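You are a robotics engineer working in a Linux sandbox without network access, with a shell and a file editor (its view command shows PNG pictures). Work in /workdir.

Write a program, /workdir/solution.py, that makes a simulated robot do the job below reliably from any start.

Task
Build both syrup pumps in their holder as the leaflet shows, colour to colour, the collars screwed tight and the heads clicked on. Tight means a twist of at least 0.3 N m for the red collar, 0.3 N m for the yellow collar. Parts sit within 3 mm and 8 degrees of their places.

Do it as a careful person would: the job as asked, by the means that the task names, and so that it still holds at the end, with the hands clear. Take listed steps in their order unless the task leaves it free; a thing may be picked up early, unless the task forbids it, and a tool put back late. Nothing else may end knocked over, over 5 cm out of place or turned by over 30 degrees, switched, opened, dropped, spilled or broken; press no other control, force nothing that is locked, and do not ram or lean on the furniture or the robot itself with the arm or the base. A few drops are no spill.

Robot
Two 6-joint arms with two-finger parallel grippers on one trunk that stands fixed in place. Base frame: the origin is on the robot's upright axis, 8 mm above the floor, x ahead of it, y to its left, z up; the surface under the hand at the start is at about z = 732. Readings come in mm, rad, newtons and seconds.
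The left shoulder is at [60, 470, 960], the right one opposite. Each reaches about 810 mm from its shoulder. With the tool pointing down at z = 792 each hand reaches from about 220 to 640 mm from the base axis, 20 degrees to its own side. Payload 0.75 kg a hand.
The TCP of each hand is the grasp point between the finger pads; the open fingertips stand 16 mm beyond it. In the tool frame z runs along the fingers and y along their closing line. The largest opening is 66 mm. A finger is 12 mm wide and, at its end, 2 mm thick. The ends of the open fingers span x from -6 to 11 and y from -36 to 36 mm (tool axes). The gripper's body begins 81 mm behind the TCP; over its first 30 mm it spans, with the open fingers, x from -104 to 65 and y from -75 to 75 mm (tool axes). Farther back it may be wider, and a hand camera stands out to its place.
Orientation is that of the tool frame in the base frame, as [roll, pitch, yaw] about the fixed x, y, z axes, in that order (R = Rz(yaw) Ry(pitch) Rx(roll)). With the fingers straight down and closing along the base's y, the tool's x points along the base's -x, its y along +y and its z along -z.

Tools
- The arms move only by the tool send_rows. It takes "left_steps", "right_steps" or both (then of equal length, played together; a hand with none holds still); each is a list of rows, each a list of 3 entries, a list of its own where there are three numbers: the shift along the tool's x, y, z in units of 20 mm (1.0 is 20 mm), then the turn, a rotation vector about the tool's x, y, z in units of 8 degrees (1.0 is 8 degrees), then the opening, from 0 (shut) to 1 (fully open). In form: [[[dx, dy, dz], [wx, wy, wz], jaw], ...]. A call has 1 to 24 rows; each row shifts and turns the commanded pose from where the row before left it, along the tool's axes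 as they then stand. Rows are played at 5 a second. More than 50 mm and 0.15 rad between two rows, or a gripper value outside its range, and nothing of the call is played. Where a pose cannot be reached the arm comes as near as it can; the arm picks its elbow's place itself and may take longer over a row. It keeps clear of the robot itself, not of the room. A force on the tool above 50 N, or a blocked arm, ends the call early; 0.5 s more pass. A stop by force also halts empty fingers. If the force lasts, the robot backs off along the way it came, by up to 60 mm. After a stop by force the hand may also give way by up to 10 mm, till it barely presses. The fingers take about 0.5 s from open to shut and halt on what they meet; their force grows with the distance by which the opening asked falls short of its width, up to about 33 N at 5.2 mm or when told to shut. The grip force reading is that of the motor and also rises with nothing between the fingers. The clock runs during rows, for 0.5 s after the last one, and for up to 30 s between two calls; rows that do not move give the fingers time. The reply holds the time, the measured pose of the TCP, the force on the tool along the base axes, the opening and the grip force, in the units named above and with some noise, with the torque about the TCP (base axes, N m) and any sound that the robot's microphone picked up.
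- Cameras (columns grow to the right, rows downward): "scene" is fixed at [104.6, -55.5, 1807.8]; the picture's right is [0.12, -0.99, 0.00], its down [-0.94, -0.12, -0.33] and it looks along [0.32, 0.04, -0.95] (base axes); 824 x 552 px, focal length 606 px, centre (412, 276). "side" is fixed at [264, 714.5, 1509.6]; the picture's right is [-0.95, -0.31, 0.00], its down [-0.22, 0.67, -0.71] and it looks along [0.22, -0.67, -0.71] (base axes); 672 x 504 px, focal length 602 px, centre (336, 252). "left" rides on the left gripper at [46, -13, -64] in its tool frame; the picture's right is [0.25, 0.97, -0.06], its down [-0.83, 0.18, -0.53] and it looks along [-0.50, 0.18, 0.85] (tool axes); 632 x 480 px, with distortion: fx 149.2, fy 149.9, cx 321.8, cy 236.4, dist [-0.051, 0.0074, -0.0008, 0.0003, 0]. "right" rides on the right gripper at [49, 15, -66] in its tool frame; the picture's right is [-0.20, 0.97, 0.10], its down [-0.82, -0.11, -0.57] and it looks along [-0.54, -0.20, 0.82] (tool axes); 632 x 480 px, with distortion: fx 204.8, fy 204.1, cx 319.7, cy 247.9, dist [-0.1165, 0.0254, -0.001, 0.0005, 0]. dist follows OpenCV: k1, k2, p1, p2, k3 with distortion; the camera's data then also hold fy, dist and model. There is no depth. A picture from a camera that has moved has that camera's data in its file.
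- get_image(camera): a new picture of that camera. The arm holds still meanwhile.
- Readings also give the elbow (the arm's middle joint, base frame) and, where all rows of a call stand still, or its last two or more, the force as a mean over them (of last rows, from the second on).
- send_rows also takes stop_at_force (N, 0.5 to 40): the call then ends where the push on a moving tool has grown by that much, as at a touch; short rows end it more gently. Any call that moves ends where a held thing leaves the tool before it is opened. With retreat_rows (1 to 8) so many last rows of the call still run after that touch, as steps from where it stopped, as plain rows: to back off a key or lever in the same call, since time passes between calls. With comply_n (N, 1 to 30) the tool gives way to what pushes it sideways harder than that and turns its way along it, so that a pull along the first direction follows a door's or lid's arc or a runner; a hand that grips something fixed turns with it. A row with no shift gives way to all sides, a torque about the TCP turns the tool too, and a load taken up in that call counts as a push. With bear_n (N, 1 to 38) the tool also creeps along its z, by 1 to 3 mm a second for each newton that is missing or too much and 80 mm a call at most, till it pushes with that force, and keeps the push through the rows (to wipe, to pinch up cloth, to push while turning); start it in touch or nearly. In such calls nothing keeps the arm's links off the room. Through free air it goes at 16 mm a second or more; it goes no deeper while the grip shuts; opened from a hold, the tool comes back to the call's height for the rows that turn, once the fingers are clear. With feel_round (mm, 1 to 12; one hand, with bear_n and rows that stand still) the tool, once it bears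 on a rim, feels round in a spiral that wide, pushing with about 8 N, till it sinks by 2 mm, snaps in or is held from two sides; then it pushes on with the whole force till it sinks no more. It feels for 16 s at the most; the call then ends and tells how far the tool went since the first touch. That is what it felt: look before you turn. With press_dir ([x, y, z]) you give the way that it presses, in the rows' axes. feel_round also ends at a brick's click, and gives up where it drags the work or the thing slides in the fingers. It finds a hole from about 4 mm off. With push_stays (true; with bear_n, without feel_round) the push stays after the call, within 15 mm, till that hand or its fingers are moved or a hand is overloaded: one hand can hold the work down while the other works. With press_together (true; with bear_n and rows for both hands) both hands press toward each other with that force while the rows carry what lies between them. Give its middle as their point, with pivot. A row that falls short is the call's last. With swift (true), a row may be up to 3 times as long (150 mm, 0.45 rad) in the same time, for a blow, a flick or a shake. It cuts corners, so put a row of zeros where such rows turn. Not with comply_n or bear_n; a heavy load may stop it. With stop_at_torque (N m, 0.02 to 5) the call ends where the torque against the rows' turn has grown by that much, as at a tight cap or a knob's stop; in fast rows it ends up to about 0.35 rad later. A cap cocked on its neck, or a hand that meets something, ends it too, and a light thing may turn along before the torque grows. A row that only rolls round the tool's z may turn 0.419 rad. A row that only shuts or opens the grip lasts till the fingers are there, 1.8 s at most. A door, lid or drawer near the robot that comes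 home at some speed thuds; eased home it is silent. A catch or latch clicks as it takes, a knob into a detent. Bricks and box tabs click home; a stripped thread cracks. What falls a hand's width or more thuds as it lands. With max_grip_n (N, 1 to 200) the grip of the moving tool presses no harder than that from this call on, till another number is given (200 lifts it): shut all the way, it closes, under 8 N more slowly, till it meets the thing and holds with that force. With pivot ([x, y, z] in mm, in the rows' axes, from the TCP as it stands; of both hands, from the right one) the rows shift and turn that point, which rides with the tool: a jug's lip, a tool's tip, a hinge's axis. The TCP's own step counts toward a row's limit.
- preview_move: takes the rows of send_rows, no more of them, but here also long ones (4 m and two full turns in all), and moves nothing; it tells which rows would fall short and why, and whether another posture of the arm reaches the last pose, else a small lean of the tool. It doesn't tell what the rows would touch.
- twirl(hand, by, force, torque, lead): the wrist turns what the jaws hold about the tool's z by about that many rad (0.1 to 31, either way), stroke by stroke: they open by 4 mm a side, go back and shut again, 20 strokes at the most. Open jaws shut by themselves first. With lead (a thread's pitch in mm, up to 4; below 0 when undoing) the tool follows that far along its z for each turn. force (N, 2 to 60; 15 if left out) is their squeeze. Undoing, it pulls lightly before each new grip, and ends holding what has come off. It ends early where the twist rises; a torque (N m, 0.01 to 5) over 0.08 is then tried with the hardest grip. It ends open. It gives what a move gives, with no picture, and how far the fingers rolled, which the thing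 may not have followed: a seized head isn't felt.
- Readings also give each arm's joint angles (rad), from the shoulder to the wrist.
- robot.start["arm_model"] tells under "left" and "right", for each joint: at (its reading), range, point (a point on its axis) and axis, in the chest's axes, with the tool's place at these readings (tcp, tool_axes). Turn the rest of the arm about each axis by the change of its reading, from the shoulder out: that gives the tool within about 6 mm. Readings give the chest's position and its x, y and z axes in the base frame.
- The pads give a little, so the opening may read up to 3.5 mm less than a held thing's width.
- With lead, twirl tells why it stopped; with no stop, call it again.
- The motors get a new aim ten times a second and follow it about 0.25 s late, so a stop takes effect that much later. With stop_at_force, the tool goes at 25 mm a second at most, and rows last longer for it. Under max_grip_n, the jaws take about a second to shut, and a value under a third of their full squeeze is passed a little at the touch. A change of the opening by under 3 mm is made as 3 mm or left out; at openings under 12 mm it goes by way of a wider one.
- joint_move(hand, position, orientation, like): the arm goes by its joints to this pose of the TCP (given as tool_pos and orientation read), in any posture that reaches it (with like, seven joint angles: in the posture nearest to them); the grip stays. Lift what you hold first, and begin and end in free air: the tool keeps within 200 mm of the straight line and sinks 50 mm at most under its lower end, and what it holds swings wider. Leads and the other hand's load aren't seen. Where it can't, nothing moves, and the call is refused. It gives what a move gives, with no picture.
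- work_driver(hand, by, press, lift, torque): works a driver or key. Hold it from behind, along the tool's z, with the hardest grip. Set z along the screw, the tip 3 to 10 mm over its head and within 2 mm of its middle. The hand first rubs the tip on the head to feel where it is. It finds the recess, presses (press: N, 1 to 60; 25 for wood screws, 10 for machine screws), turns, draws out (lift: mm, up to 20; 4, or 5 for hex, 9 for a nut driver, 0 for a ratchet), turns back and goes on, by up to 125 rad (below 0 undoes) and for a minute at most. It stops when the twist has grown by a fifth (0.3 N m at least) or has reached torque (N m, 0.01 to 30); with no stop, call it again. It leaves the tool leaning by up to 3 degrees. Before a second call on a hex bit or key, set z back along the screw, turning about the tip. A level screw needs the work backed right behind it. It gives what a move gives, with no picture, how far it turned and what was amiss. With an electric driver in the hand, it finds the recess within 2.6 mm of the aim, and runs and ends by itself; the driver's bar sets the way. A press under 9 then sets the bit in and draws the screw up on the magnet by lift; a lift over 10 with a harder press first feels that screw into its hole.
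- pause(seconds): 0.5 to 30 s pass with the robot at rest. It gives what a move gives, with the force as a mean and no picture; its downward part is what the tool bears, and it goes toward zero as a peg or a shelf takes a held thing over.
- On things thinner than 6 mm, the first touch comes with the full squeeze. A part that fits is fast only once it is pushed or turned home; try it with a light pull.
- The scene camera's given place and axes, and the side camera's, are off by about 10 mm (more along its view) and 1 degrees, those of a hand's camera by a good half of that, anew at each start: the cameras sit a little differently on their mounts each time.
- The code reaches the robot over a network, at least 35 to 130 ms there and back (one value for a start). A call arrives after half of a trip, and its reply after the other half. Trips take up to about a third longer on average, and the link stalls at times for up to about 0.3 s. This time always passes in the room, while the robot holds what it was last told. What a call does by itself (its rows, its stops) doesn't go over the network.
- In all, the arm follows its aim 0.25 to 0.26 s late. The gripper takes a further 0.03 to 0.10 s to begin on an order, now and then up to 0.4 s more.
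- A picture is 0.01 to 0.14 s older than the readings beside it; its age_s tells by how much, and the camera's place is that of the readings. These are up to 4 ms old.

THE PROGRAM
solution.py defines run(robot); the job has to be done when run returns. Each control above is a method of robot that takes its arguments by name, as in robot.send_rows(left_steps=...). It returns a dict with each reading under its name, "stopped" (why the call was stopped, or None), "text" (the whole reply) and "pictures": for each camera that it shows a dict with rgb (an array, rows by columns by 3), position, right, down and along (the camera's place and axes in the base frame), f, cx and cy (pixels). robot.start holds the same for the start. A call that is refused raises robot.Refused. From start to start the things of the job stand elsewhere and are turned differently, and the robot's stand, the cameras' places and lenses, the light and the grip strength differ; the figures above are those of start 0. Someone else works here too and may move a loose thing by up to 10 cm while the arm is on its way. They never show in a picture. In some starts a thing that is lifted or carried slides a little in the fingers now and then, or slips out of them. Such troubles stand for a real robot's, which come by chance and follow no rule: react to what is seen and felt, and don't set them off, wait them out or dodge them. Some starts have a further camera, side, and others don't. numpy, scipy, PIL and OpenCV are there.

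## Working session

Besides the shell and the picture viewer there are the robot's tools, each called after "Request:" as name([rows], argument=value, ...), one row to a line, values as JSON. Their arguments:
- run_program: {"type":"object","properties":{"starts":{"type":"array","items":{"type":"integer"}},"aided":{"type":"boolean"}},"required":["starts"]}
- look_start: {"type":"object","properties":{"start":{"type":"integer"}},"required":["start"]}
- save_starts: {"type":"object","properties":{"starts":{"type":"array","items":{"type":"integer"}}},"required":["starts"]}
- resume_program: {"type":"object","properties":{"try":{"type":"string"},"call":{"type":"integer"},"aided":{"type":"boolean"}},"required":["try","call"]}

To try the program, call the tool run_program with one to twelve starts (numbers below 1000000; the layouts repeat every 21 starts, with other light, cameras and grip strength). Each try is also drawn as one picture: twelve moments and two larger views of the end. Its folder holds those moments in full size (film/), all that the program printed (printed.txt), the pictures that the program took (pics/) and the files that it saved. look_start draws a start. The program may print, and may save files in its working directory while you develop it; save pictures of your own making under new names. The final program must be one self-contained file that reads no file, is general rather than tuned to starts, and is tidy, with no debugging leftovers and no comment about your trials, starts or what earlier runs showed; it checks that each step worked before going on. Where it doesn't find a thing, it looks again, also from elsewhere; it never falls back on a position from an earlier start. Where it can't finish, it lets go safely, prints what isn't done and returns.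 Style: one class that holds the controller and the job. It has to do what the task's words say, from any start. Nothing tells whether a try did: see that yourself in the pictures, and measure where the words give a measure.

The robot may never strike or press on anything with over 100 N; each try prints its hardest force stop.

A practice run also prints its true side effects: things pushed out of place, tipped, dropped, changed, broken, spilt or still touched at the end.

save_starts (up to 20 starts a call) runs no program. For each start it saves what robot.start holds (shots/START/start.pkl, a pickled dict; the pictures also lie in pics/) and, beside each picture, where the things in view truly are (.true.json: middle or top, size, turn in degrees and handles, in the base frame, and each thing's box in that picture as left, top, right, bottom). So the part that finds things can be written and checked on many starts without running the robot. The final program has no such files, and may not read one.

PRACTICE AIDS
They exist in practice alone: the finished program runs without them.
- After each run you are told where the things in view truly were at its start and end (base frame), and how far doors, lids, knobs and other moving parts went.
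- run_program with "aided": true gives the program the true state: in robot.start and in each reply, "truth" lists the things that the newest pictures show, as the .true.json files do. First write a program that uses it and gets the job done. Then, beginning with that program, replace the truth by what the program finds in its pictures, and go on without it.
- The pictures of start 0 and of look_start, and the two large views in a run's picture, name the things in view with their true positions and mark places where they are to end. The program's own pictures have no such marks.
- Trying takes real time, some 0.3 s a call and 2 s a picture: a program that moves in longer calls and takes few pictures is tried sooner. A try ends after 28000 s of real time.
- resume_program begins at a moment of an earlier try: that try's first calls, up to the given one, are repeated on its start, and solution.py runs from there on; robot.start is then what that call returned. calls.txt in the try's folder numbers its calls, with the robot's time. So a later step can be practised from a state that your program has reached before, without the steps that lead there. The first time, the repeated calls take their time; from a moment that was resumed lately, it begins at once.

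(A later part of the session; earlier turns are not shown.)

```bash
cd /workdir && python dev/summ.py 028 14
```

```text
===== 028_start23 [776 1077s] END cpu 108 MB 423
-- [159 281s] barrel yellow 1
   [171 299s] look1 0.55 [0.55, 0.57, 0.57] barrel at [ 561.9 -289.1 33.5] ax [-2.6 -0.5] ERR [11.4 1.5 -2.2] moved 5.0 3.3
   [203 335s] lower 84.2/2N 77.0/3N 70.3/3N 63.7/3N 56.2/2N 48.9/2N 42.0/3N 35.1/3N 28.0/3N 21.6/2N 15.1/2N 8.2/3N 1.5/2N 1.5/2N 0.7/4N xy [-0.4 -0.5]
   [205 335s] look2 0.24 [0.24, 0.24, 0.33] barrel at [492.6 -76.7 12.8] ax [-0.2 -0.1] ERR [13.6 2.7 -1.5] moved 0.3 0.2
-- [729 1020s] head yellow 1
   [776 1077s] Both pumps are built.
===== 028_start27 [857 1213s] END cpu 111 MB 420
-- [146 249s] barrel yellow 1
   [183 297s] look2 0.24 [0.24, 0.24, 0.24] barrel at [477.8 -14.7 11.8] ax [-0.1 -0.3] ERR [-1.7 3.9 -0. ] moved 0.2 0.2
-- [748 1049s] head yellow 1
   [753 1060s] look1 0.00 [0.0, 0.0, 0.0] head at [602.1 20.4 0.1] ax [-0. -0.7] yaw 112 ERR [41.5 79.9 -0.3] tyaw 36.0 moved 0.0 0.0
   [753 1060s] yellow head: the head is not where it was seen; trying again
-- [754 1063s] head yellow 2
   [754 1063s] !! look_for head [602. 20. 0.]
-- [800 1148s] head yellow 3
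   [800 1148s] yellow head: the right arm finds no free way; trying again
-- [802 1153s] head yellow 4
   [857 1213s] Both pumps are built.
===== 028_start28 [811 1145s] END cpu 108 MB 451
-- [129 233s] barrel red 1
   [165 280s] look2 0.28 [0.28, 0.19, 0.42] barrel at [492.4 129. 12. ] ax [-0.3 0.5] ERR [-7.1 -4.4 0.2] moved 1.0 0.5
-- [169 283s] barrel yellow 1
   [177 299s] yellow barrel: the fingers missed the barrel; trying again
-- [180 303s] barrel yellow 2
   [180 303s] !! look_for barrel [669. 462. 26.]
-- [544 799s] collar yellow 1
   [601 889s] look1 0.28 [0.28, 0.31, 0.27] collar at [499.8 36. 85.7] ax [-0.3 0.2] ERR [-6.7 -6. 1. ] moved 0.8 0.5
   [631 929s] look1 0.11 [0.11, 0.11, 0.11] collar at [499.9 35.8 84.9] ax [-0.3 0.1] ERR [-6.8 -5.8 0.8] moved 0.1 0.1
   [661 968s] look1 0.26 [0.26, 0.26, 0.29] collar at [499.4 35.6 82.7] ax [-0.1 0.2] ERR [-6.4 -5.7 1. ] moved 0.7 0.1
   [676 988s] look1 0.27 [0.27, 0.25, 0.27] collar at [499.4 35.8 82. ] ax [-0. 0.2] ERR [-6.4 -4.9 1.7] moved 0.7 0.2
   [691 1007s] look1 0.27 [0.27, 0.25, 0.27] collar at [499.3 35.9 81.2] ax [0. 0.3] ERR [-6.3 -4.9 1.6] moved 0.9 0.1
-- [752 1071s] head yellow 1
   [811 1145s] Both pumps are built.
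===== 028_start34 [346 748s] END cpu 128 MB 423
-- [140 255s] barrel red 1
   [147 270s]  [148] heard: thud
   [148 271s] red barrel: the fingers missed the barrel; trying again
-- [151 276s] barrel red 2
   [151 276s] !! look_for barrel [696. 298. 26.]
   [166 311s] red barrel: no hand can take the barrel as it lies; trying again
-- [166 311s] barrel red 3
   [166 311s] !! look_for barrel [717. 285. 9.]
   [181 348s] red barrel: no hand can take the barrel as it lies; trying again
-- [181 348s] barrel red 4
   [181 348s] !! look_for barrel [716. 285. 10.]
   ... 29
   [331 711s] !! look_for barrel [716. 285. 9.]
   [346 748s] red barrel: no hand can take the barrel as it lies; trying again
   [346 748s] Stopped: too many setbacks. Not done: red barrel, yellow barrel, red ball, yellow ball, red spring, yellow spring, red plunger, yellow plunger, red collar, yellow collar, red head, yellow head
===== 028_start35 [424 893s] END cpu 129 MB 471
-- [39 86s] bottle red 1
   [41 119s] look1 0.00 [0.0, 0.0, 0.0] bottle at [355.9 233.7 0.2] ax [-0.1 -0.1] yaw 85 ERR [-42.7 44.3 0.6] tyaw 179.0 moved 0.0 0.0
   [41 119s] red bottle: the bottle is not where it was seen; trying again
-- [42 121s] bottle red 2
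   [42 121s] !! look_for bottle [356. 234. 0.]
-- [92 208s] bottle yellow 1
   [109 231s] yellow bottle: the fingers missed the bottle; trying again
-- [112 236s] bottle yellow 2
   [112 236s] !! look_for bottle [ 675. -307. 17.]
-- [167 319s] barrel red 1
   [210 373s] look2 0.18 [0.18, 0.18, 0.26] barrel at [499.9 138.3 11.2] ax [-0.3 0. ] ERR [ 7.4 17.6 -0.2] moved 0.4 0.2
   ... 39
   [410 857s] !! look_for barrel [603. -67. 8.]
   [424 893s] yellow barrel: no hand can take the barrel as it lies; trying again
   [424 893s] Stopped: too many setbacks. Not done: yellow barrel, red ball, yellow ball, red spring, yellow spring, red plunger, yellow plunger, red collar, yellow collar, red head, yellow head
===== 028_start36 [830 1140s] END cpu 118 MB 419
-- [333 479s] spring yellow 1
   [349 510s] look2 0.28 [0.28, 0.28, 0.31] spring at [ 368.4 -173.6 43.4] ax [-29.9 60.1] ERR [ 10.5 -11.1 2.5] moved 0.2 0.6
-- [454 644s] collar red 1
   [597 838s]  [598] left hand out of reach, approached as far as the arm can: row 1 (row 1: the arm can't take that pose from this posture; short by 0.0 mm and 0.052 rad)
-- [794 1098s] head yellow 1
   [830 1140s] Both pumps are built.
```

```bash
cd /workdir && wc -l src/* && cat src/35_tables* src/50_motion*
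```

```text
   183 src/10_geometry.py
   126 src/20_shapes.py
   307 src/30_vision.py
    72 src/35_tables.py
   304 src/40_estimate.py
   239 src/45_find.py
   209 src/50_motion.py
   138 src/55_look.py
   256 src/60_handle.py
   235 src/70_job.py
  2069 total
# ---------------------------------------------------------------- the job

ORDER = ('bottle', 'barrel', 'ball', 'spring', 'plunger', 'collar', 'head')
SCALED = ORDER + ('holder', 'rack')
DROPPED_IN = ('ball', 'spring')                              # these fall down the barrel
# grip, width, force: where and how hard the pads hold a part.
# slack, tilt: how far they may stay short of that, and lean on it.
# period: the turn after which it is the same again.  on, seat: what it rests on, and how high up.
# lead: the level on it that must hit the opening.  drop: how far above its seat it is let go.
Part = namedtuple('Part', 'grip width force slack tilt period on seat lead drop')
PARTS = {
    'bottle': Part(87.5, 32, 200, 8, 60, 90, 'holder', 4, 0, 0),
    'barrel': Part(96, 24, 200, 3, 100, 10, 'bottle', 7.8, 0, 0),
    'ball': Part(6, 12, 7, 0, 180, 10, 'barrel', 35.4, 0, 65.5),
    'spring': Part(22, 17, 8, 9, 100, 10, 'barrel', 49.8, 0, 39),
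    'plunger': Part(37, 10, 20, 7, 100, 10, 'barrel', 80, 0, 0),
    'collar': Part(10, 41, 200, 13, 180, 10, 'bottle', 82.2, 25, 5.8),
    'head': Part(15, 28, 200, 8, 180, 360, 'plunger', 42.3, 0, 5.8)}
# hue (None: its colour), cuts: what gives a thing away, and at which levels of it.
# rests: the pitches at which it can rest.  yaws: the turns worth trying when it stands.
LOOKS = {
    'holder': Record(hue='pale', cuts=(1.8,), rests=(0,), yaws=range(-20, 21, 5)),
    'rack': Record(hue='wood', cuts=(9,), rests=(0,), yaws=range(0, 360, 6)),
    'leaflet': Record(hue='pale', cuts=(1,), rests=(0,), yaws=range(-30, 31, 3)),
    'bottle': Record(hue=None, cuts=(50,), rests=(0, 90), yaws=range(0, 90, 18)),
    'collar': Record(hue=None, cuts=(14,), rests=(0, 90, 180), yaws=(0,)),
    'head': Record(hue=None, cuts=(15,), rests=(0, 180), yaws=range(0, 360, 15)),
    'barrel': Record(hue='pale', cuts=(50, 20, 80), rests=(0, 86), yaws=(0,)),
    'plunger': Record(hue='dark', cuts=(22, 9, 38), rests=(0, 95), yaws=(0,)),
    'ball': Record(hue='blue', cuts=(6,), rests=(0,), yaws=(0,)),
    'spring': Record(hue='pale', cuts=(10, 22), rests=(0, 90), yaws=(0,))}
SHADE = {'ball': 0.55}                                       # the light that reaches it when held
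GRID_CELL = 3
GRID = np.dstack(np.meshgrid(np.arange(180, 940, GRID_CELL), np.arange(-750, 800, GRID_CELL)))
ARM_PLAY = np.repeat((0.35, 0.0012), 3)                      # what the encoders can't resolve
HEADINGS, TILTS = np.radians(np.arange(0, 360, 10)), np.radians(np.arange(-180, 180, 5))[:, None]
FINGERTIPS = corners((-1.5, -6, 16), (8.5, 6, 16))
HOVER, JAW_ROOM = 55, 12
TIGHT = 0.3                                                  # N m
SEEN = 0.2                                                   # the least score of a thing in sight
AWKWARD, STOPOVER_COST = -9, 5                               # on the scale of the poses' merits
TABLE_SPOTS = np.array([(x, y) for y in (-500, -300, -90, 90, 300, 500) for x in (350, 520, 670)])
# x, y, z, heading and tilt of the left hand for a first look round; the right one mirrors it.
SURVEY = [(500, 300, 230, 10, 30), (480, 480, 230, 70, 0), (400, 400, 260, 0, 15),
          (450, 250, 230, -90, 0), (400, 250, 240, -160, -25), (400, 60, 220, -100, 15),
          (440, 100, 230, -40, 35), (330, 150, 220, 10, -5)]
MAP_CORNER, MAP_CELL, MAP_SIZE = np.array([0, -900]), 2, np.array([550, 950])
MARGINS = np.array([0, 2, 4, 6, 10, 16, 24, 32])
PLATFORM = corners((-50, -640, 0), (185, 640, 105))


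def fill(image, cells, value):
    cv2.fillConvexPoly(image, cv2.convexHull(np.round(cells).astype(np.int32)), value)


def footprint_filter(clouds):
    """A filter that answers to the ground that these clouds cover, against a border round it."""
    half = int(abs(np.vstack(clouds)[:, :2]).max() / GRID_CELL) + 6
    inside = np.zeros((2 * half + 1,) * 2, F32)
    for cloud in clouds:
        fill(inside, cloud[:, :2] / GRID_CELL + half, 1)
    border = cv2.dilate(inside, np.ones((9, 9))) - cv2.dilate(inside, np.ones((3, 3)))
    return inside / inside.sum() - 0.7 * border / border.sum()


def room_around(relief, points):
    """The widest margin at which a whole cloud of points stays above a height map."""
    cells = np.clip((points[..., :2] - MAP_CORNER) / MAP_CELL + 0.5, 0, MAP_SIZE - 1).astype(int)
    above = (relief[cells[..., 1], cells[..., 0]] < points[..., 2:]).all(-2)
    return np.r_[-20, MARGINS][above.sum(-1)]


    # ------------------------------------------------------------ moving

    def shoulder(self, arm):
        return self.stand.pose @ shift(SHOULDERS[arm.hand]) @ arm.errors[0].pose

    def postures(self, arm, tools):
        """Rough joint angles for an array of tool poses, and which of them are in easy reach."""
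        joints = solve_joints(inverse(self.shoulder(arm)) @ tools)
        joints[..., 1:] -= [error.pose[(axis + 2) % 3, (axis + 1) % 3]
                            for error, (_, axis) in zip(arm.errors, JOINTS)][1:]
        return joints, ((joints > JOINT_LOW) & (joints < JOINT_HIGH)).all(-1)

    def joints_for(self, arm, tool):
        """The joint readings at which the tool truly has this pose."""
        joints = goal = self.postures(arm, tool)[0]
        for _ in range(4):
            joints = joints + wrap(goal - self.postures(arm, self.tool(arm, joints))[0])
        return joints

    def take_command(self, arm):
        """Rows count from the last command; this makes it a known one without moving the arm."""
        arm.aim, arm.way, arm.trim = arm.joints, np.zeros(6), np.zeros(6)
        arm.command = link_poses(arm.aim + joint_lag(arm.aim, arm.way))[-1]
        self.take_readings(self.robot.joint_move(
            hand=arm.hand, position=(arm.command[:3, 3] + SHOULDERS[arm.hand]).tolist(),
            orientation=Rotation.from_matrix(arm.command[:3, :3]).as_euler('xyz').tolist()))

    def play(self, arm, path, **options):
        """Sends the arm through joint readings, making up for its lag."""
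        rows = []
        for joints in path:
            change = joints - arm.aim
            arm.aim, arm.way = joints, np.where(abs(change) > 2e-4, np.sign(change), arm.way)
            goal = link_poses(joints + joint_lag(joints, arm.way) + arm.trim)[-1]
            for command in stations(arm.command, goal, 48):
                step, arm.command = untwist(inverse(arm.command) @ command), command
                rows.append([(step[:3] / 20).tolist(), (step[3:] / np.radians(8)).tolist(),
                             float(arm.opening / 66)])
        for start in range(0, len(rows), 24):
            self.take_readings(self.robot.send_rows(
                **{f'{arm.hand}_steps': rows[start:start + 24]}, **options))
            stopped = self.reply['stopped']
            if stopped:
                self.knocks += 'held thing' not in stopped
                self.take_command(arm)
                raise RuntimeError(stopped)

    def set_jaws(self, arm, opening, **options):
        arm.opening = np.clip(opening, 0, 66)
        self.play(arm, [arm.aim], **options)

    def line(self, arm, start, end, step):
        return [self.joints_for(arm, pose) for pose in stations(start, end, step)]

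    def glide(self, arm, tool, step=5):
        """A straight move that eases to its end."""
        path = [arm.aim] + self.line(arm, self.tool(arm, arm.aim), tool, 8)
        self.play(arm, paced(path, step))

    def correct(self, arm, point, gains):
        """Trims the command by shares of how far a point of the tool is off its aim."""
        error = apply(self.tool(arm, arm.aim), point) - apply(self.tool(arm), point)
        step = np.linalg.solve(jacobian(arm.joints, point),
                               np.r_[np.clip(error, -6, 6) * gains, 0, 0, 0])
        if abs(step[0]) > 6e-4:
            arm.way[0] = np.sign(step[0])
        arm.trim = arm.trim + step

    def sink(self, arm, tool, point=PAD):
        """Goes on down to a pose, making up for the error that the way down has left so far."""
        self.correct(arm, point, (0.8, 0.8, 0.9))
        return self.glide(arm, tool, 7)

    def settle(self, arm, tool, point=PAD, tolerance=(0.7, 0.7, 1.4)):
        """Jogs single joints until a point of the tool is where it should be.

        The joints that aren't needed are left slack, so that friction keeps them still.
        """
        weights = np.r_[1 / np.array(tolerance), 35, 35, 35]
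        trims = np.tile(arm.trim, (3, 1))                    # for each way that a joint can go
        for _ in range(9):
            error = weights * np.r_[apply(tool, point) - apply(self.tool(arm), point), 0, 0, 0]
            if norm(error) < 1:
                break
            rates = weights[:, None] * jacobian(arm.joints, point)
            steps = np.linalg.pinv(rates * JOINT_SETS[:, None]) @ error * JOINT_SETS
            step = steps[np.argmin(norm(steps @ rates.T - error, axis=1) ** 2
                                   + JOINT_SETS @ JOG_COSTS)]
            trims[arm.way.astype(int), range(6)] += 0.6 * (arm.aim - arm.joints)
            arm.aim, arm.way = arm.joints + 0.8 * step, np.sign(step)
            arm.trim = trims[arm.way.astype(int), range(6)]
            self.play(arm, [arm.aim])

    def travel(self, arm, tool, opening=66):
        """Moves through free air to a pose, over the things and clear of the other arm."""
        path = self.route(arm, tool)
        if path is None:
            self.rest(self.other(arm))
            path = self.route(arm, tool)
        if path is None:
            raise RuntimeError(f'the {arm.hand} arm finds no free way')
        if not arm.held:
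            arm.opening = min(opening, 66)
        arm.trim = arm.trim * 0.3
        self.play(arm, paced(path, 24 if arm.held else 36))

    def other(self, arm):
        return self.arms['left' if arm.hand == 'right' else 'right']

    def rest(self, arm):
        home = shift(270, 500 * arm.side, 290) @ attitude(0, 0.1)
        path = self.route(arm, home)
        if path is not None and norm(self.tool(arm)[:3, 3] - home[:3, 3]) > 30:
            self.play(arm, paced(path, 24 if arm.held else 36))

    # ------------------------------------------------------------ planning

    def relief(self, ignore=(), planned=()):
        """A height map of what stands on the table, widened by each of the margins."""
        clouds = [PLATFORM] + [
            apply(thing.pose, self.size_of(thing) * solid.points)
            for thing in (*self.things, *planned) if thing.arm is None and thing not in ignore
            for solid in model(thing.kind, thing.colour).solids]
        clouds += [apply(holder.pose, corners((-900, 740 * side, 0), (900, 1500 * side, 900)))
                   for holder in self.all_of('holder') for side in (1, -1)]
        heights = np.zeros(MAP_SIZE[::-1], np.int16)
        for cloud in sorted(clouds, key=lambda points: points[:, 2].max()):
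            fill(heights, (cloud[:, :2] - MAP_CORNER) / MAP_CELL, round(cloud[:, 2].max()))
        layers = [heights]
        for growth in np.diff(MARGINS) // MAP_CELL:
            disc = cv2.getStructuringElement(cv2.MORPH_ELLIPSE, (2 * growth + 1,) * 2)
            layers.append(cv2.dilate(layers[-1], disc))
        return np.dstack(layers)

    def all_of(self, kind):
        return [thing for thing in self.things if thing.kind == kind]

    def clouds(self, arm, tools, width, loaded=False):
        """Points of the fingers (with their load) and of the rest of the arm at tool poses."""
        pieces = [apply(pose, skin(kind, side))
                  for kind, side, pose in self.hand_pieces(arm, width)]
        load = [apply(arm.held.pose, self.scale * skin(arm.held.kind, arm.held.colour))
                ] if loaded and arm.held else []
        forearms = self.shoulder(arm) @ link_poses(self.postures(arm, tools)[0])[2]
        return (apply(tools, np.vstack(pieces[:2] + load)),
                np.concatenate([apply(tools, np.vstack(pieces[2:])),
                                apply(forearms, skin('forearm'))], -2))

    def clearance(self, arm, tools, width, relief, loaded=False):
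        """The sideways room around the arm at tool poses; negative where it collides."""
        fingers, body = self.clouds(arm, tools, width, loaded)
        return np.minimum(room_around(relief, fingers + Z), room_around(relief, body - 4 * Z) - 2)

    def gap_to_other(self, arm, tools, others=None):
        other = self.other(arm)
        theirs = self.clouds(other, self.tool(other) if others is None else others, 66, True)
        mine = self.clouds(arm, tools, 66, True)
        tree = cKDTree(np.concatenate(theirs, -2).reshape(-1, 3))
        return tree.query(np.concatenate(mine, -2), distance_upper_bound=80)[0].min(-1)

    def route(self, arm, goal):
        """Joint readings along the lowest way to a pose that leaves room, or None."""
        start, relief = self.tool(arm, arm.aim), self.relief()
        ends, width = np.array([start, goal]), arm.width if arm.held else 66
        least_gap = min(45, self.gap_to_other(arm, start) - 3)
        end_room = np.minimum(self.clearance(arm, ends, width, relief, True), 16)
        best_room, best = -1, None
        for level in (0, 130, 180, 230, 280, 340):
            rises = np.maximum(level - ends[:, 2, 3], 0)
            tops = [self.raised(arm, pose, rise) for pose, rise in zip(ends, rises)]
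            first, last = (self.joints_for(arm, pose) for pose in tops)
            across = np.linspace(first, last, int(abs(last - first).max() / 0.04) + 2)
            up, down = self.line(arm, start, tops[0], 20), self.line(arm, tops[1], goal, 20)
            path = np.array([arm.aim, *up, *across, *down])
            tools = np.array([self.tool(arm, joints) for joints in path])
            if (abs(np.diff(path, axis=0)).max() > 0.5
                    or self.gap_to_other(arm, tools).min() < least_gap):
                continue
            to_ends = norm(tools[:, None, :3, 3] - ends[:, :3, 3], axis=2)
            tools[:, 2, 3] -= np.minimum(to_ends.min(1) / 3, 20)
            wanted = np.minimum((end_room + to_ends / 4).min(1) - 7, 20)
            spare = (self.clearance(arm, tools, width, relief, True) - wanted).min()
            if spare >= 0:
                return path
            if spare + 12 > best_room:
                best_room, best = spare + 12, path
        return best

    def raised(self, arm, tool, rise):
        """The pose lifted, and drawn toward the shoulder as far as the reach asks for."""
        inward = (self.shoulder(arm)[:3, 3] - tool[:3, 3]) * (1, 1, 0)
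        options = np.array([shift(rise * (Z + pull * inward / norm(inward))) @ tool
                            for pull in (0, 0.15, 0.3, 0.5, 0.8)])
        return options[np.argmax(self.postures(arm, options)[0][:, 2] > JOINT_LOW[2])]

    def merits(self, arm, tools, width, relief, rise, allowed=True):
        """How good each tool pose is to work at, coming down by rise; -inf where it won't do."""
        joints, usable = self.postures(arm, tools)
        above, usable_above = self.postures(arm, shift(rise * Z) @ tools)
        usable &= usable_above & (tools[..., 2, 2] < -0.1) & allowed
        room = np.full(usable.shape, -1.0)
        room[usable] = self.clearance(arm, tools[usable], width, relief)
        elbow, wrist = np.moveaxis(np.minimum(joints, above)[..., [2, 4]], -1, 0)
        merit = (-12 / np.maximum(room + 1, 1) - 100 * np.maximum(joints[..., 1] - 1.08, 0) ** 2
                 - 8 * np.maximum(1 - elbow, 0) ** 2 - 8 * np.maximum(0.65 - wrist, 0) ** 2
                 - 0.3 * joints[..., 3] ** 2 - 0.1 * joints[..., 5] ** 2
                 - 3 * (1 + tools[..., 2, 2]))
        return np.where(room >= 0, merit, -np.inf)
```

```bash
cd /workdir && cat src/60_handle*
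```

```text
    # ------------------------------------------------------------ choosing grasps

    def stack(self, colour):
        return [thing for thing in self.things if thing.pump == colour]

    def fitted(self, kind, colour):
        return next((thing for thing in self.stack(colour) if thing.kind == kind), None)

    def seat(self, kind, colour):
        """The upright pose in which a part is to rest in its pump."""
        holder = self.all_of('holder')[0]
        if kind == 'holder':
            return holder.pose @ shift(self.scale * (50 if colour == holder.colour else -50) * Y)
        base = self.fitted(PARTS[kind].on, colour)
        under = base.pose if base else self.seat(PARTS[kind].on, colour)
        return shift(apply(under, self.scale * PARTS[kind].seat * Z)) @ turn(2, yaw_of(holder.pose))

    def mouth(self, colour):
        """The top of a pump as it stands: what the next part goes into or over."""
        return max([apply(self.seat('holder', colour), self.scale * 35 * Z)] + [
            apply(thing.pose, self.scale * model(thing.kind, thing.colour).box[-1, 2] * Z)
            for thing in self.stack(colour)], key=lambda point: point[2])

    def drop_off(self, kind, colour):
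        """Where a part is let go in its pump, and how far it has to come down to there."""
        pose = shift(self.scale * PARTS[kind].drop * Z) @ self.seat(kind, colour)
        return pose, max(self.mouth(colour)[2] - pose[2, 3], 0) + 25

    def opening_for(self, thing):
        return self.scale * PARTS[thing.kind].width + JAW_ROOM

    def grasps(self, thing, pose):
        """Tool poses, by tilt and heading, that hold a thing which has this pose."""
        tools = pose @ shift(self.scale * PARTS[thing.kind].grip * Z) @ attitude(HEADINGS, TILTS)
        if thing.kind == 'ball':                             # any deeper, and they pinch its post
            edges = np.where(abs(TILTS) < 0.7, 2.5 * Z, 3.8 * np.sign(TILTS) * X)
            tools = tools @ np.array([[shift(-edge)] for edge in edges])
        ground = apply(pose, self.scale * skin(thing.kind, thing.colour))[:, 2].min()
        lowest = apply(tools, FINGERTIPS)[..., 2].min(-1)
        tools[..., 2, 3] += np.maximum(np.clip(ground, 0, 11) + 1 - lowest, 0)
        return tools

    def grasp_merits(self, thing, tools, relief, rise=HOVER):
        """The merits of these grasps, by arm, tilt and heading."""
        across = abs(np.sin(HEADINGS)) * (thing.kind == 'head')     # keeps the pads off the spout
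        allowed = ((abs(tools[..., 2, 1]) < 0.1) & (across < 0.9)
                   & (abs(TILTS) <= np.radians(PARTS[thing.kind].tilt)))
        return np.array([self.merits(arm, tools, self.opening_for(thing), relief, rise, allowed)
                         for arm in self.arms.values()]) - 8 * np.maximum(across - 0.65, 0)

    def picks(self, thing, relief):
        """Merits and tool poses for picking a thing up, and whether they hold it firmly."""
        options = []
        for short in (0, 0.5, 1):
            tools = self.grasps(thing, thing.pose) @ shift(-short * PARTS[thing.kind].slack * Z)
            options.append((self.grasp_merits(thing, tools, relief) - 6 * short, tools, not short))
            if options[-1][0].max() > AWKWARD:
                break
        return max(options, key=lambda option: option[0].max())

    def place_merits(self, thing, merits):
        """What each grasp is worth at a place where the thing may be turned by its period."""
        return np.max([np.roll(merits, k, -1)
                       for k in range(0, len(HEADINGS), PARTS[thing.kind].period // 10)], 0)

    def stopovers(self, thing, relief):
        """Poses on free spots of the table in which a thing can be put down for another grasp."""
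        room = MAP_CELL * cv2.distanceTransform(np.uint8(relief[..., 0] < 1), cv2.DIST_L2, 3)
        rows, columns = np.mgrid[:MAP_SIZE[1], :MAP_SIZE[0]]
        spots = MAP_CORNER + MAP_CELL * np.dstack([columns, rows])
        pockets = [self.seat('holder', colour)[:2, 3] for colour in COLOURS]
        room = np.minimum.reduce([room] + [norm(spots - pocket, axis=2) - 70 for pocket in pockets])
        shape, poses = model(thing.kind, thing.colour), []
        for wish in ((360, 0), (360, 160), (360, -160)):
            cost = norm(spots - wish, axis=2) + 8 * np.maximum(shape.radius + 30 - room, 0)
            spot = shift(*spots.reshape(-1, 2)[cost.argmin()], 0)
            poses += [spot @ turn(2, yaw) for yaw in HEADINGS[:PARTS[thing.kind].period // 10:4]]
            if self.pose_of(thing)[2, 2] < 0.7:
                poses += [spot @ turn(2, yaw) @ self.resting(thing, pitch) for yaw in HEADINGS[::6]
                          for pitch in LOOKS[thing.kind].rests if pitch % 180]
        return poses

    def plan(self, thing, colour, direct=True):
        """The best (merit, arm, tool pose, stopover or None) to get a loose thing into its pump."""
        relief = self.relief([thing])
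        goal, rise = self.drop_off(thing.kind, colour)
        picks, tools, firm = self.picks(thing, relief)
        places = self.place_merits(thing, self.grasp_merits(
            thing, self.grasps(thing, goal), self.relief([thing] + self.stack(colour)), rise))
        options = [(picks + places, None)] if direct and firm else []
        if not options or options[0][0].max() < AWKWARD:
            for pose in self.stopovers(thing, relief):
                there = self.grasp_merits(thing, self.grasps(thing, pose), relief)
                onward = max((there + places).max(), -50 + 10 * pose[2, 2]) - STOPOVER_COST
                options.append((picks + self.place_merits(thing, there) + onward, pose))
        merits, stopover = max(options, key=lambda option: option[0].max())
        arm, *grasp = np.unravel_index(merits.argmax(), merits.shape)
        return merits.max(), list(self.arms.values())[arm], tools[tuple(grasp)], stopover

    # ------------------------------------------------------------ handling

    def grips(self, arm):
        width = self.scale * PARTS[arm.held.kind].width
        return 0.7 * width - 3 < arm.width < width + 4

    def approach(self, arm, thing, tool):
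        """Brings the open fingers round a thing, following it as the camera sees it better."""
        grip = self.scale * PARTS[thing.kind].grip * Z
        offset = shift(-apply(thing.pose, grip)) @ tool

        def above(rise):
            return shift(apply(thing.pose, grip) + rise * Z) @ offset

        self.rest(self.other(arm))
        self.travel(arm, above(HOVER), self.opening_for(thing))
        for rise in (24, 8, 0):
            if rise and self.look(thing, arm) < SEEN:
                self.forget(thing)
                raise RuntimeError(f'the {thing.kind} is not where it was seen')
            if any(norm((one.pose - tool)[:2, 3]) < 220 for one in self.doubted()) and not thing.pump:
                raise RuntimeError(f'a thing near the {thing.kind} has been moved')
            self.sink(arm, above(rise))
        self.settle(arm, above(0), tolerance=(1.1, 1.1, 1.1))

    def pick(self, arm, thing, tool):
        self.approach(arm, thing, tool)
        self.set_jaws(arm, 0, max_grip_n=PARTS[thing.kind].force)
        self.hand_over(thing, arm)
        self.loosen([thing], (0.7, 1.5, 0.7), (0.03, 0.05, 0.06), self.tool(arm) @ shift(PAD))
        for rack in self.all_of('rack'):
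            if (abs(apply(inverse(rack.pose), self.middle_of(thing))) < (140, 60, 80)).all():
                self.loosen([rack], (2, 2, 0), (0, 0, 0.015))
        self.lift(arm, 25)
        if not self.grips(arm):
            raise RuntimeError(f'the fingers missed the {thing.kind}')
        self.look(thing, arm)

    def lift(self, arm, rise):
        self.glide(arm, self.raised(arm, self.tool(arm, arm.aim), rise), 12)

    def release(self, arm, rise=40):
        self.hand_over(arm.held, None)
        self.clicked = False
        self.set_jaws(arm, arm.width + JAW_ROOM + 2)
        self.lift(arm, rise)

    def bring(self, arm, goal, rise, ignore=()):
        """Carries the held thing to rise above a goal.  Gives the yaw there that suits the arm."""
        thing = arm.held
        goals = goal @ turn(2, HEADINGS[::PARTS[thing.kind].period // 10])
        tools = goals @ inverse(thing.pose)
        merits = self.merits(arm, shift(3 * Z) @ tools, self.opening_for(thing),
                             self.relief(ignore), rise - 10)
        if merits.max() == -np.inf:
            raise RuntimeError(f'the {thing.kind} sits in the fingers in a way that is of no use')
        tool = tools[merits.argmax()]
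        self.travel(arm, shift(rise * Z) @ tool)
        self.watch(arm, goal[:3, 3] + (rise - 25) * Z, [shift((rise + 20) * Z) @ tool, tool])
        self.check_held(arm)
        return shift(-goal[:3, 3]) @ goals[merits.argmax()]

    def lower(self, arm, end, stir=0, near=1):
        """Goes down to a pose in short steps, stirring where it is held up.  Gives what's left."""
        start, stalls = self.tool(arm, arm.aim), 0
        left = self.tool(arm)[2, 3] - end[2, 3]
        while left > (near if stalls < 2 else near + 2) and stalls < 5:
            height = max(left - 9, -2 * stalls)
            aim = between(end, start, [np.clip(height / max((start - end)[2, 3], 1), 0, 1)])[0]
            aim[2, 3] = end[2, 3] + height
            self.correct(arm, arm.held.pose[:3, 3], (0.5, 0.5, 0))
            self.glide(arm, aim)
            if stalls > 1 and stir:
                self.play(arm, [self.joints_for(arm, shift(stir * stalls * turn(2, a)[:3, 0]) @ aim)
                                for a in HEADINGS[::4]] + [arm.aim])
            before, left = left, self.tool(arm)[2, 3] - end[2, 3]
            stalls = stalls + 1 if before - left < 2 else 0
        return left

    def set_down(self, arm, pose):
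        thing = arm.held
        pose = shift(pose[:3, 3]) @ self.bring(arm, pose, 35)
        self.sink(arm, shift(12 * Z) @ pose @ inverse(thing.pose), thing.pose[:3, 3])
        self.check_held(arm)
        self.sink(arm, shift(5 * Z) @ pose @ inverse(thing.pose), thing.pose[:3, 3])
        self.lower(arm, shift(-0.5 * Z) @ pose @ inverse(thing.pose))
        self.release(arm)
        self.put(thing, shift((thing.pose - pose)[:3, 3] * (1, 1, 0)) @ pose,
                 (2, 2, 0.4), (0.004, 0.004, 0.05))
        if self.look(thing, self.other(arm), arm) < SEEN:
            self.forget(thing)

    def insert(self, arm, colour):
        """Lines the held part up with its pump and lowers it to where it is let go."""
        thing, other = arm.held, self.other(arm)
        lead = self.scale * PARTS[thing.kind].lead * Z
        yaw = self.bring(arm, *self.drop_off(thing.kind, colour), self.stack(colour))

        def over_mouth(gap):
            return shift(self.mouth(colour) + gap * Z - lead) @ yaw @ inverse(thing.pose)

        def goal():
            return shift(self.drop_off(thing.kind, colour)[0][:3, 3]) @ yaw

        for gap in (13, 5):
            self.sink(arm, over_mouth(gap), apply(thing.pose, lead))
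        self.check_held(arm)
        self.settle(arm, over_mouth(5), apply(thing.pose, lead))
        near = 4 if thing.kind in DROPPED_IN else 1          # the fingers must stay off the rim
        self.lower(arm, goal() @ inverse(thing.pose), 0.7, near)
        self.shake_up(colour)
        self.look(thing, other, arm)
        error = untwist(inverse(goal()) @ self.pose_of(thing))
        if not self.clicked and (norm(error[:2]) > 4 or abs(error[2]) > near + 3.5
                                 or norm(error[3:5]) > 0.15 or not self.grips(arm)):
            raise RuntimeError(f'the {thing.kind} did not go in')

    def shake_up(self, colour):
        """A pump has play in its pocket, and its parts in one another."""
        if self.stack(colour):
            self.loosen(self.stack(colour), (0.5, 0.5, 0.1), (0.006, 0.006, 0.015),
                        self.seat('bottle', colour))
        for thing in self.stack(colour):
            self.loosen([thing], 0.3, 0.006 * (thing.kind != 'bottle'))

    def recover(self):
        """After a setback: hands up and away, and what they have lost is missing again."""
        for arm in self.arms.values():
            if arm.held and self.clicked:
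                arm.held.pump = arm.held.colour
                self.release(arm)
            if arm.held and not self.grips(arm):
                self.forget(arm.held)
            if not arm.held and arm.opening == 0:
                self.set_jaws(arm, arm.width + JAW_ROOM)
            if self.tool(arm)[2, 3] < 220:
                self.lift(arm, 50)
        for thing in self.landmarks():
            if thing.arm is None and thing.kind != 'holder':
                self.loosen([thing], (1, 1, 0), (0, 0, 0.01))

    def put_away(self, arm):
        """Sets the held thing down wherever the grasp allows."""
        thing, relief = arm.held, self.relief()
        spins = turn(2, HEADINGS[::PARTS[thing.kind].period // 10]) @ inverse(thing.pose)
        self.set_down(arm, max(self.stopovers(thing, relief), key=lambda pose: self.merits(
            arm, shift(3 * Z) @ pose @ spins, self.opening_for(thing), relief, HOVER).max()))

    def empty_hands(self):
        for arm in self.arms.values():
            if arm.held:
                self.put_away(arm)

    def withdraw(self):
        for hand in ('left', 'right', 'left'):               # either may be in the other's way
            self.rest(self.arms[hand])
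```

```bash
cd /workdir && cat src/70_job*
```

```text
    # ------------------------------------------------------------ the steps of the job

    def check_seated(self, thing, arm, rise=0):
        """Sees that a part which was let go is in its seat, or at most rise above it."""
        seat = self.seat(thing.kind, thing.pump)
        self.loosen([thing], 1, 0.02)
        if self.look(thing, self.other(arm), arm) < SEEN:
            self.forget(thing)
            raise RuntimeError(f'the {thing.kind} is not in its pump')
        error = untwist(inverse(seat) @ thing.pose)[:3]
        if norm(error[:2]) > 3.5 or not -4 < error[2] < rise + 2.5 or thing.pose[2, 2] < 0.99:
            thing.pump = None
            raise RuntimeError(f'the {thing.kind} sits askew')

    def count_in(self, thing, colour):
        self.missing.remove(thing)
        self.things.append(thing)
        self.put(thing, self.seat(thing.kind, colour), 0, 0)
        thing.pump = colour

    def check_dropped_in(self, thing, arm):
        """A part that fell down the barrel is out of sight; it must not turn up beside it."""
        colour = thing.pump
        self.forget(thing)
        self.search([self.snap(camera) for camera in self.lenses], [thing], 0.5)
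        if thing in self.things:
            raise RuntimeError(f'the {thing.kind} fell beside its barrel')
        self.count_in(thing, colour)
        self.check_seated(self.fitted('barrel', colour), arm)

    def twist_on(self, arm, thing):
        """The torque, in N m, with which a thing resists turning clockwise about its axis."""
        lever = (self.tool(arm) - self.pose_of(thing))[:3, 3] / 1000
        return arm.torque[2] + np.cross(lever, arm.force)[2]

    def swing(self, arm, tool, start, end):
        """Turns a tool pose about the upright through its pads, from one angle to another."""
        centre = shift(apply(tool, PAD))
        angles = np.linspace(start, end, int(abs(end - start) / 0.1) + 3)[1:]
        self.play(arm, [self.joints_for(arm, pose)
                        for pose in centre @ turn(2, angles) @ inverse(centre) @ tool])

    def plan_strokes(self, thing):
        """The arm, first tool pose and angle of the best clockwise stroke on a fitted part."""
        tools = self.grasps(thing, thing.pose)
        merits = self.grasp_merits(thing, tools, self.relief(self.stack(thing.pump)))
        merits[:, abs(TILTS[:, 0]) > 0.8] = -np.inf
        worst = np.minimum.accumulate([np.roll(merits, k, -1) for k in range(13)])[1:]
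        worst += 3 * np.log(np.arange(1, 13))[:, None, None, None]
        steps, arm, *grasp = np.unravel_index(worst.argmax(), worst.shape)
        return list(self.arms.values())[arm], tools[tuple(grasp)], HEADINGS[steps + 1]

    def stroke(self, arm, collar, tool, span, twists):
        """Turns the collar until it is tight, by span at most.  Gives the angle that it went."""
        angle = 0
        while angle < span and not self.is_tight(twists):
            rising = len(twists) > 4 and twists[-1] > np.median(twists) + 0.15
            step = min(np.radians(3 if rising else 11), span - angle + 1e-6)
            self.swing(arm, tool, -angle, -angle - step)
            angle += step
            twists.append(self.twist_on(arm, collar))
        return angle

    def is_tight(self, twists):
        """Well over the twist asked for, or over it for a while, as when the pads slip."""
        gains = np.array(twists[-4:]) - np.median(twists or 0)
        return len(twists) > 4 and (gains[-1] > 1.7 * TIGHT or np.sum(gains > TIGHT) >= 3)

    def tighten(self, collar):
        upright = shift(collar.pose[:3, 3]) @ turn(2, yaw_of(collar.pose))
        self.put(collar, upright, 0.7, 0.01)
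        arm, tool, span = self.plan_strokes(collar)
        offset, twists, total = shift(-upright[:3, 3]) @ tool, [], 0
        self.approach(arm, collar, tool)
        while True:
            tool = shift(collar.pose[:3, 3] - 1.5 * Z) @ offset
            self.set_jaws(arm, 0, max_grip_n=PARTS['collar'].force)
            angle = self.stroke(arm, collar, tool, span, twists)
            total += angle
            self.set_jaws(arm, self.opening_for(collar))
            self.shake_up(collar.pump)
            if self.is_tight(twists) or total > 22:
                break
            self.swing(arm, tool, -angle, 0)
            self.loosen([collar], (0.5, 0.5, 1), 0)
            self.look(collar, arm)
            self.sink(arm, shift(collar.pose[:3, 3]) @ offset)
        self.lift(arm, HOVER + 10)
        self.check_seated(collar, arm)
        if not self.is_tight(twists):
            collar.pump = None
            raise RuntimeError('the collar does not get tight')

    def press(self, arm):
        """Pushes the held head straight down, harder step by step, until it clicks."""
        line = self.tool(arm, arm.aim)
        for _ in range(24):
            rates = jacobian(arm.joints, PAD)
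            on_line = self.joints_for(arm, shift((self.tool(arm) - line)[2, 3] * Z) @ line)
            arm.trim = (arm.trim + 0.6 * (on_line - arm.joints) - 1.5 * rates[2] / STIFFNESS
                        - inverse(rates)[:, 2])
            self.play(arm, [arm.aim])
            if self.clicked or arm.force[2] > 42:
                break

    def aim_spout(self, head, arm):
        """Turns the held head, which sits on its plunger, until its spout points the right way."""
        for _ in range(3):
            self.loosen([head], 0.5, (0.01, 0.01, 0.1))
            self.look(head, self.other(arm), arm)
            error = wrap(yaw_of(self.all_of('holder')[0].pose) - yaw_of(self.pose_of(head)))
            if abs(error) < np.radians(2.5):
                break
            self.swing(arm, self.tool(arm, arm.aim), 0, np.clip(error, -0.3, 0.3))

    def mount(self, arm, colour):
        """Puts the held part into its pump, fastens it and checks the result."""
        thing = arm.held
        self.insert(arm, colour)
        if thing.kind == 'head':
            relaxed = arm.trim
            if not self.clicked:
                self.press(arm)
            arm.trim = relaxed
            self.glide(arm, shift(-self.scale * PARTS['head'].drop * Z) @ self.tool(arm, arm.aim))
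            if not self.clicked:
                raise RuntimeError('the head did not click')
            self.aim_spout(thing, arm)
        self.release(arm, HOVER + 10 if thing.kind == 'collar' else 40)
        thing.pump = colour
        if thing.kind in DROPPED_IN:
            self.check_dropped_in(thing, arm)
        else:
            self.check_seated(thing, arm, 8 * (thing.kind == 'collar'))
        if thing.kind == 'collar':
            self.tighten(thing)

    def loose_parts(self):
        return [thing for thing in self.things if thing.kind in PARTS and not thing.pump]

    def ease(self, thing, ignore=(), planned=()):
        return self.picks(thing, self.relief([thing, *ignore], planned))[0].max()

    def in_the_way(self):
        """A part that stands in a pocket of the holder, or that the pumps would shut in."""
        pumps = [Record(slot=None, kind=kind, colour=colour, pose=self.seat(kind, colour), arm=None)
                 for kind in ('bottle', 'collar', 'head') for colour in COLOURS]
        for thing in self.loose_parts():
            cloud = apply(thing.pose, self.scale * skin(thing.kind, thing.colour))
            gap = min(abs(apply(inverse(self.seat('holder', colour)), cloud)[:, :2]).max(1).min()
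                      for colour in COLOURS)
            later = self.ease(thing, self.loose_parts(), pumps)
            if thing.kind != 'bottle' and (gap < 36 * self.scale or later < AWKWARD
                                           and later < self.ease(thing, self.loose_parts()) - 1):
                return thing
        return None

    def first_to_move(self, thing):
        """The thing itself, or a part next to it that leaves the hand no room."""
        if self.ease(thing) > AWKWARD:
            return thing
        return max([thing] + self.loose_parts(),
                   key=lambda one: self.ease(thing, [one]) + STOPOVER_COST * (one is thing))

    def choose(self, kind, colour):
        """The loose part for a pump; of two alike, the one that leaves the better for the other."""
        loose = [one for one in self.all_of(kind) if not one.pump and one.colour in (None, colour)]
        if not loose:
            raise LookupError(f'a {kind} is not to be found')
        if len(loose) < 2:
            return loose[0]
        colours = sorted(COLOURS, key=lambda one: one != colour)
        return max(loose, loose[::-1], key=lambda pair: sum(
            max(self.plan(*move)[0], -99) for move in zip(pair, colours)))[0]

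    def advance(self, kind, colour):
        """Makes the next move toward fitting a part."""
        for thing in self.doubted():
            self.forget(thing)
        for thing in list(self.missing):
            if thing in self.missing and thing.sought < 1 + (thing.kind == kind):
                self.look_for(thing)
        thing = self.first_to_move(self.in_the_way() or self.choose(kind, colour))
        merit, arm, tool, stopover = self.plan(
            thing, thing.colour or colour, (thing.kind, thing.colour or colour) == (kind, colour))
        if merit == -np.inf:
            self.forget(thing)
            raise RuntimeError(f'no hand can take the {thing.kind} as it lies')
        self.pick(arm, thing, tool)
        if stopover is None:
            self.mount(arm, colour)
        else:
            self.set_down(arm, stopover)

    def steps(self):
        """What is left to fit, in the leaflet's order."""
        return [step for step in itertools.product(ORDER, COLOURS) if not self.fitted(*step)]

    def attempt(self, kind, colour, number):
        """One try at a step.  A part that is still held after two setbacks is gripped anew."""
        holding = next((arm for arm in self.arms.values() if arm.held), None)
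        try:
            if not holding:
                self.advance(kind, colour)
            elif number % 3 and (holding.held.kind, holding.held.colour or colour) == (kind, colour):
                self.mount(holding, colour)
            else:
                self.put_away(holding)
        except RuntimeError as setback:
            print(f'{colour} {kind}: {setback}; trying again')
            with suppress(RuntimeError):
                self.recover()

    def build(self):
        tries = Counter()
        try:
            self.survey()
            while self.steps():
                step = self.steps()[0]
                tries[step] += 1
                if tries[step] > 14 or self.knocks > 3:
                    raise LookupError('too many setbacks')
                self.attempt(*step, tries[step])
            print('Both pumps are built.')
        except (LookupError, RuntimeError, self.robot.Refused) as trouble:
            print(f'Stopped: {trouble}. Not done:',
                  ', '.join(f'{colour} {kind}' for kind, colour in self.steps()))
        for finish in (self.recover, self.empty_hands, self.withdraw):
            with suppress(RuntimeError, self.robot.Refused):
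                finish()


def run(robot):
    PumpBuilder(robot).build()
```

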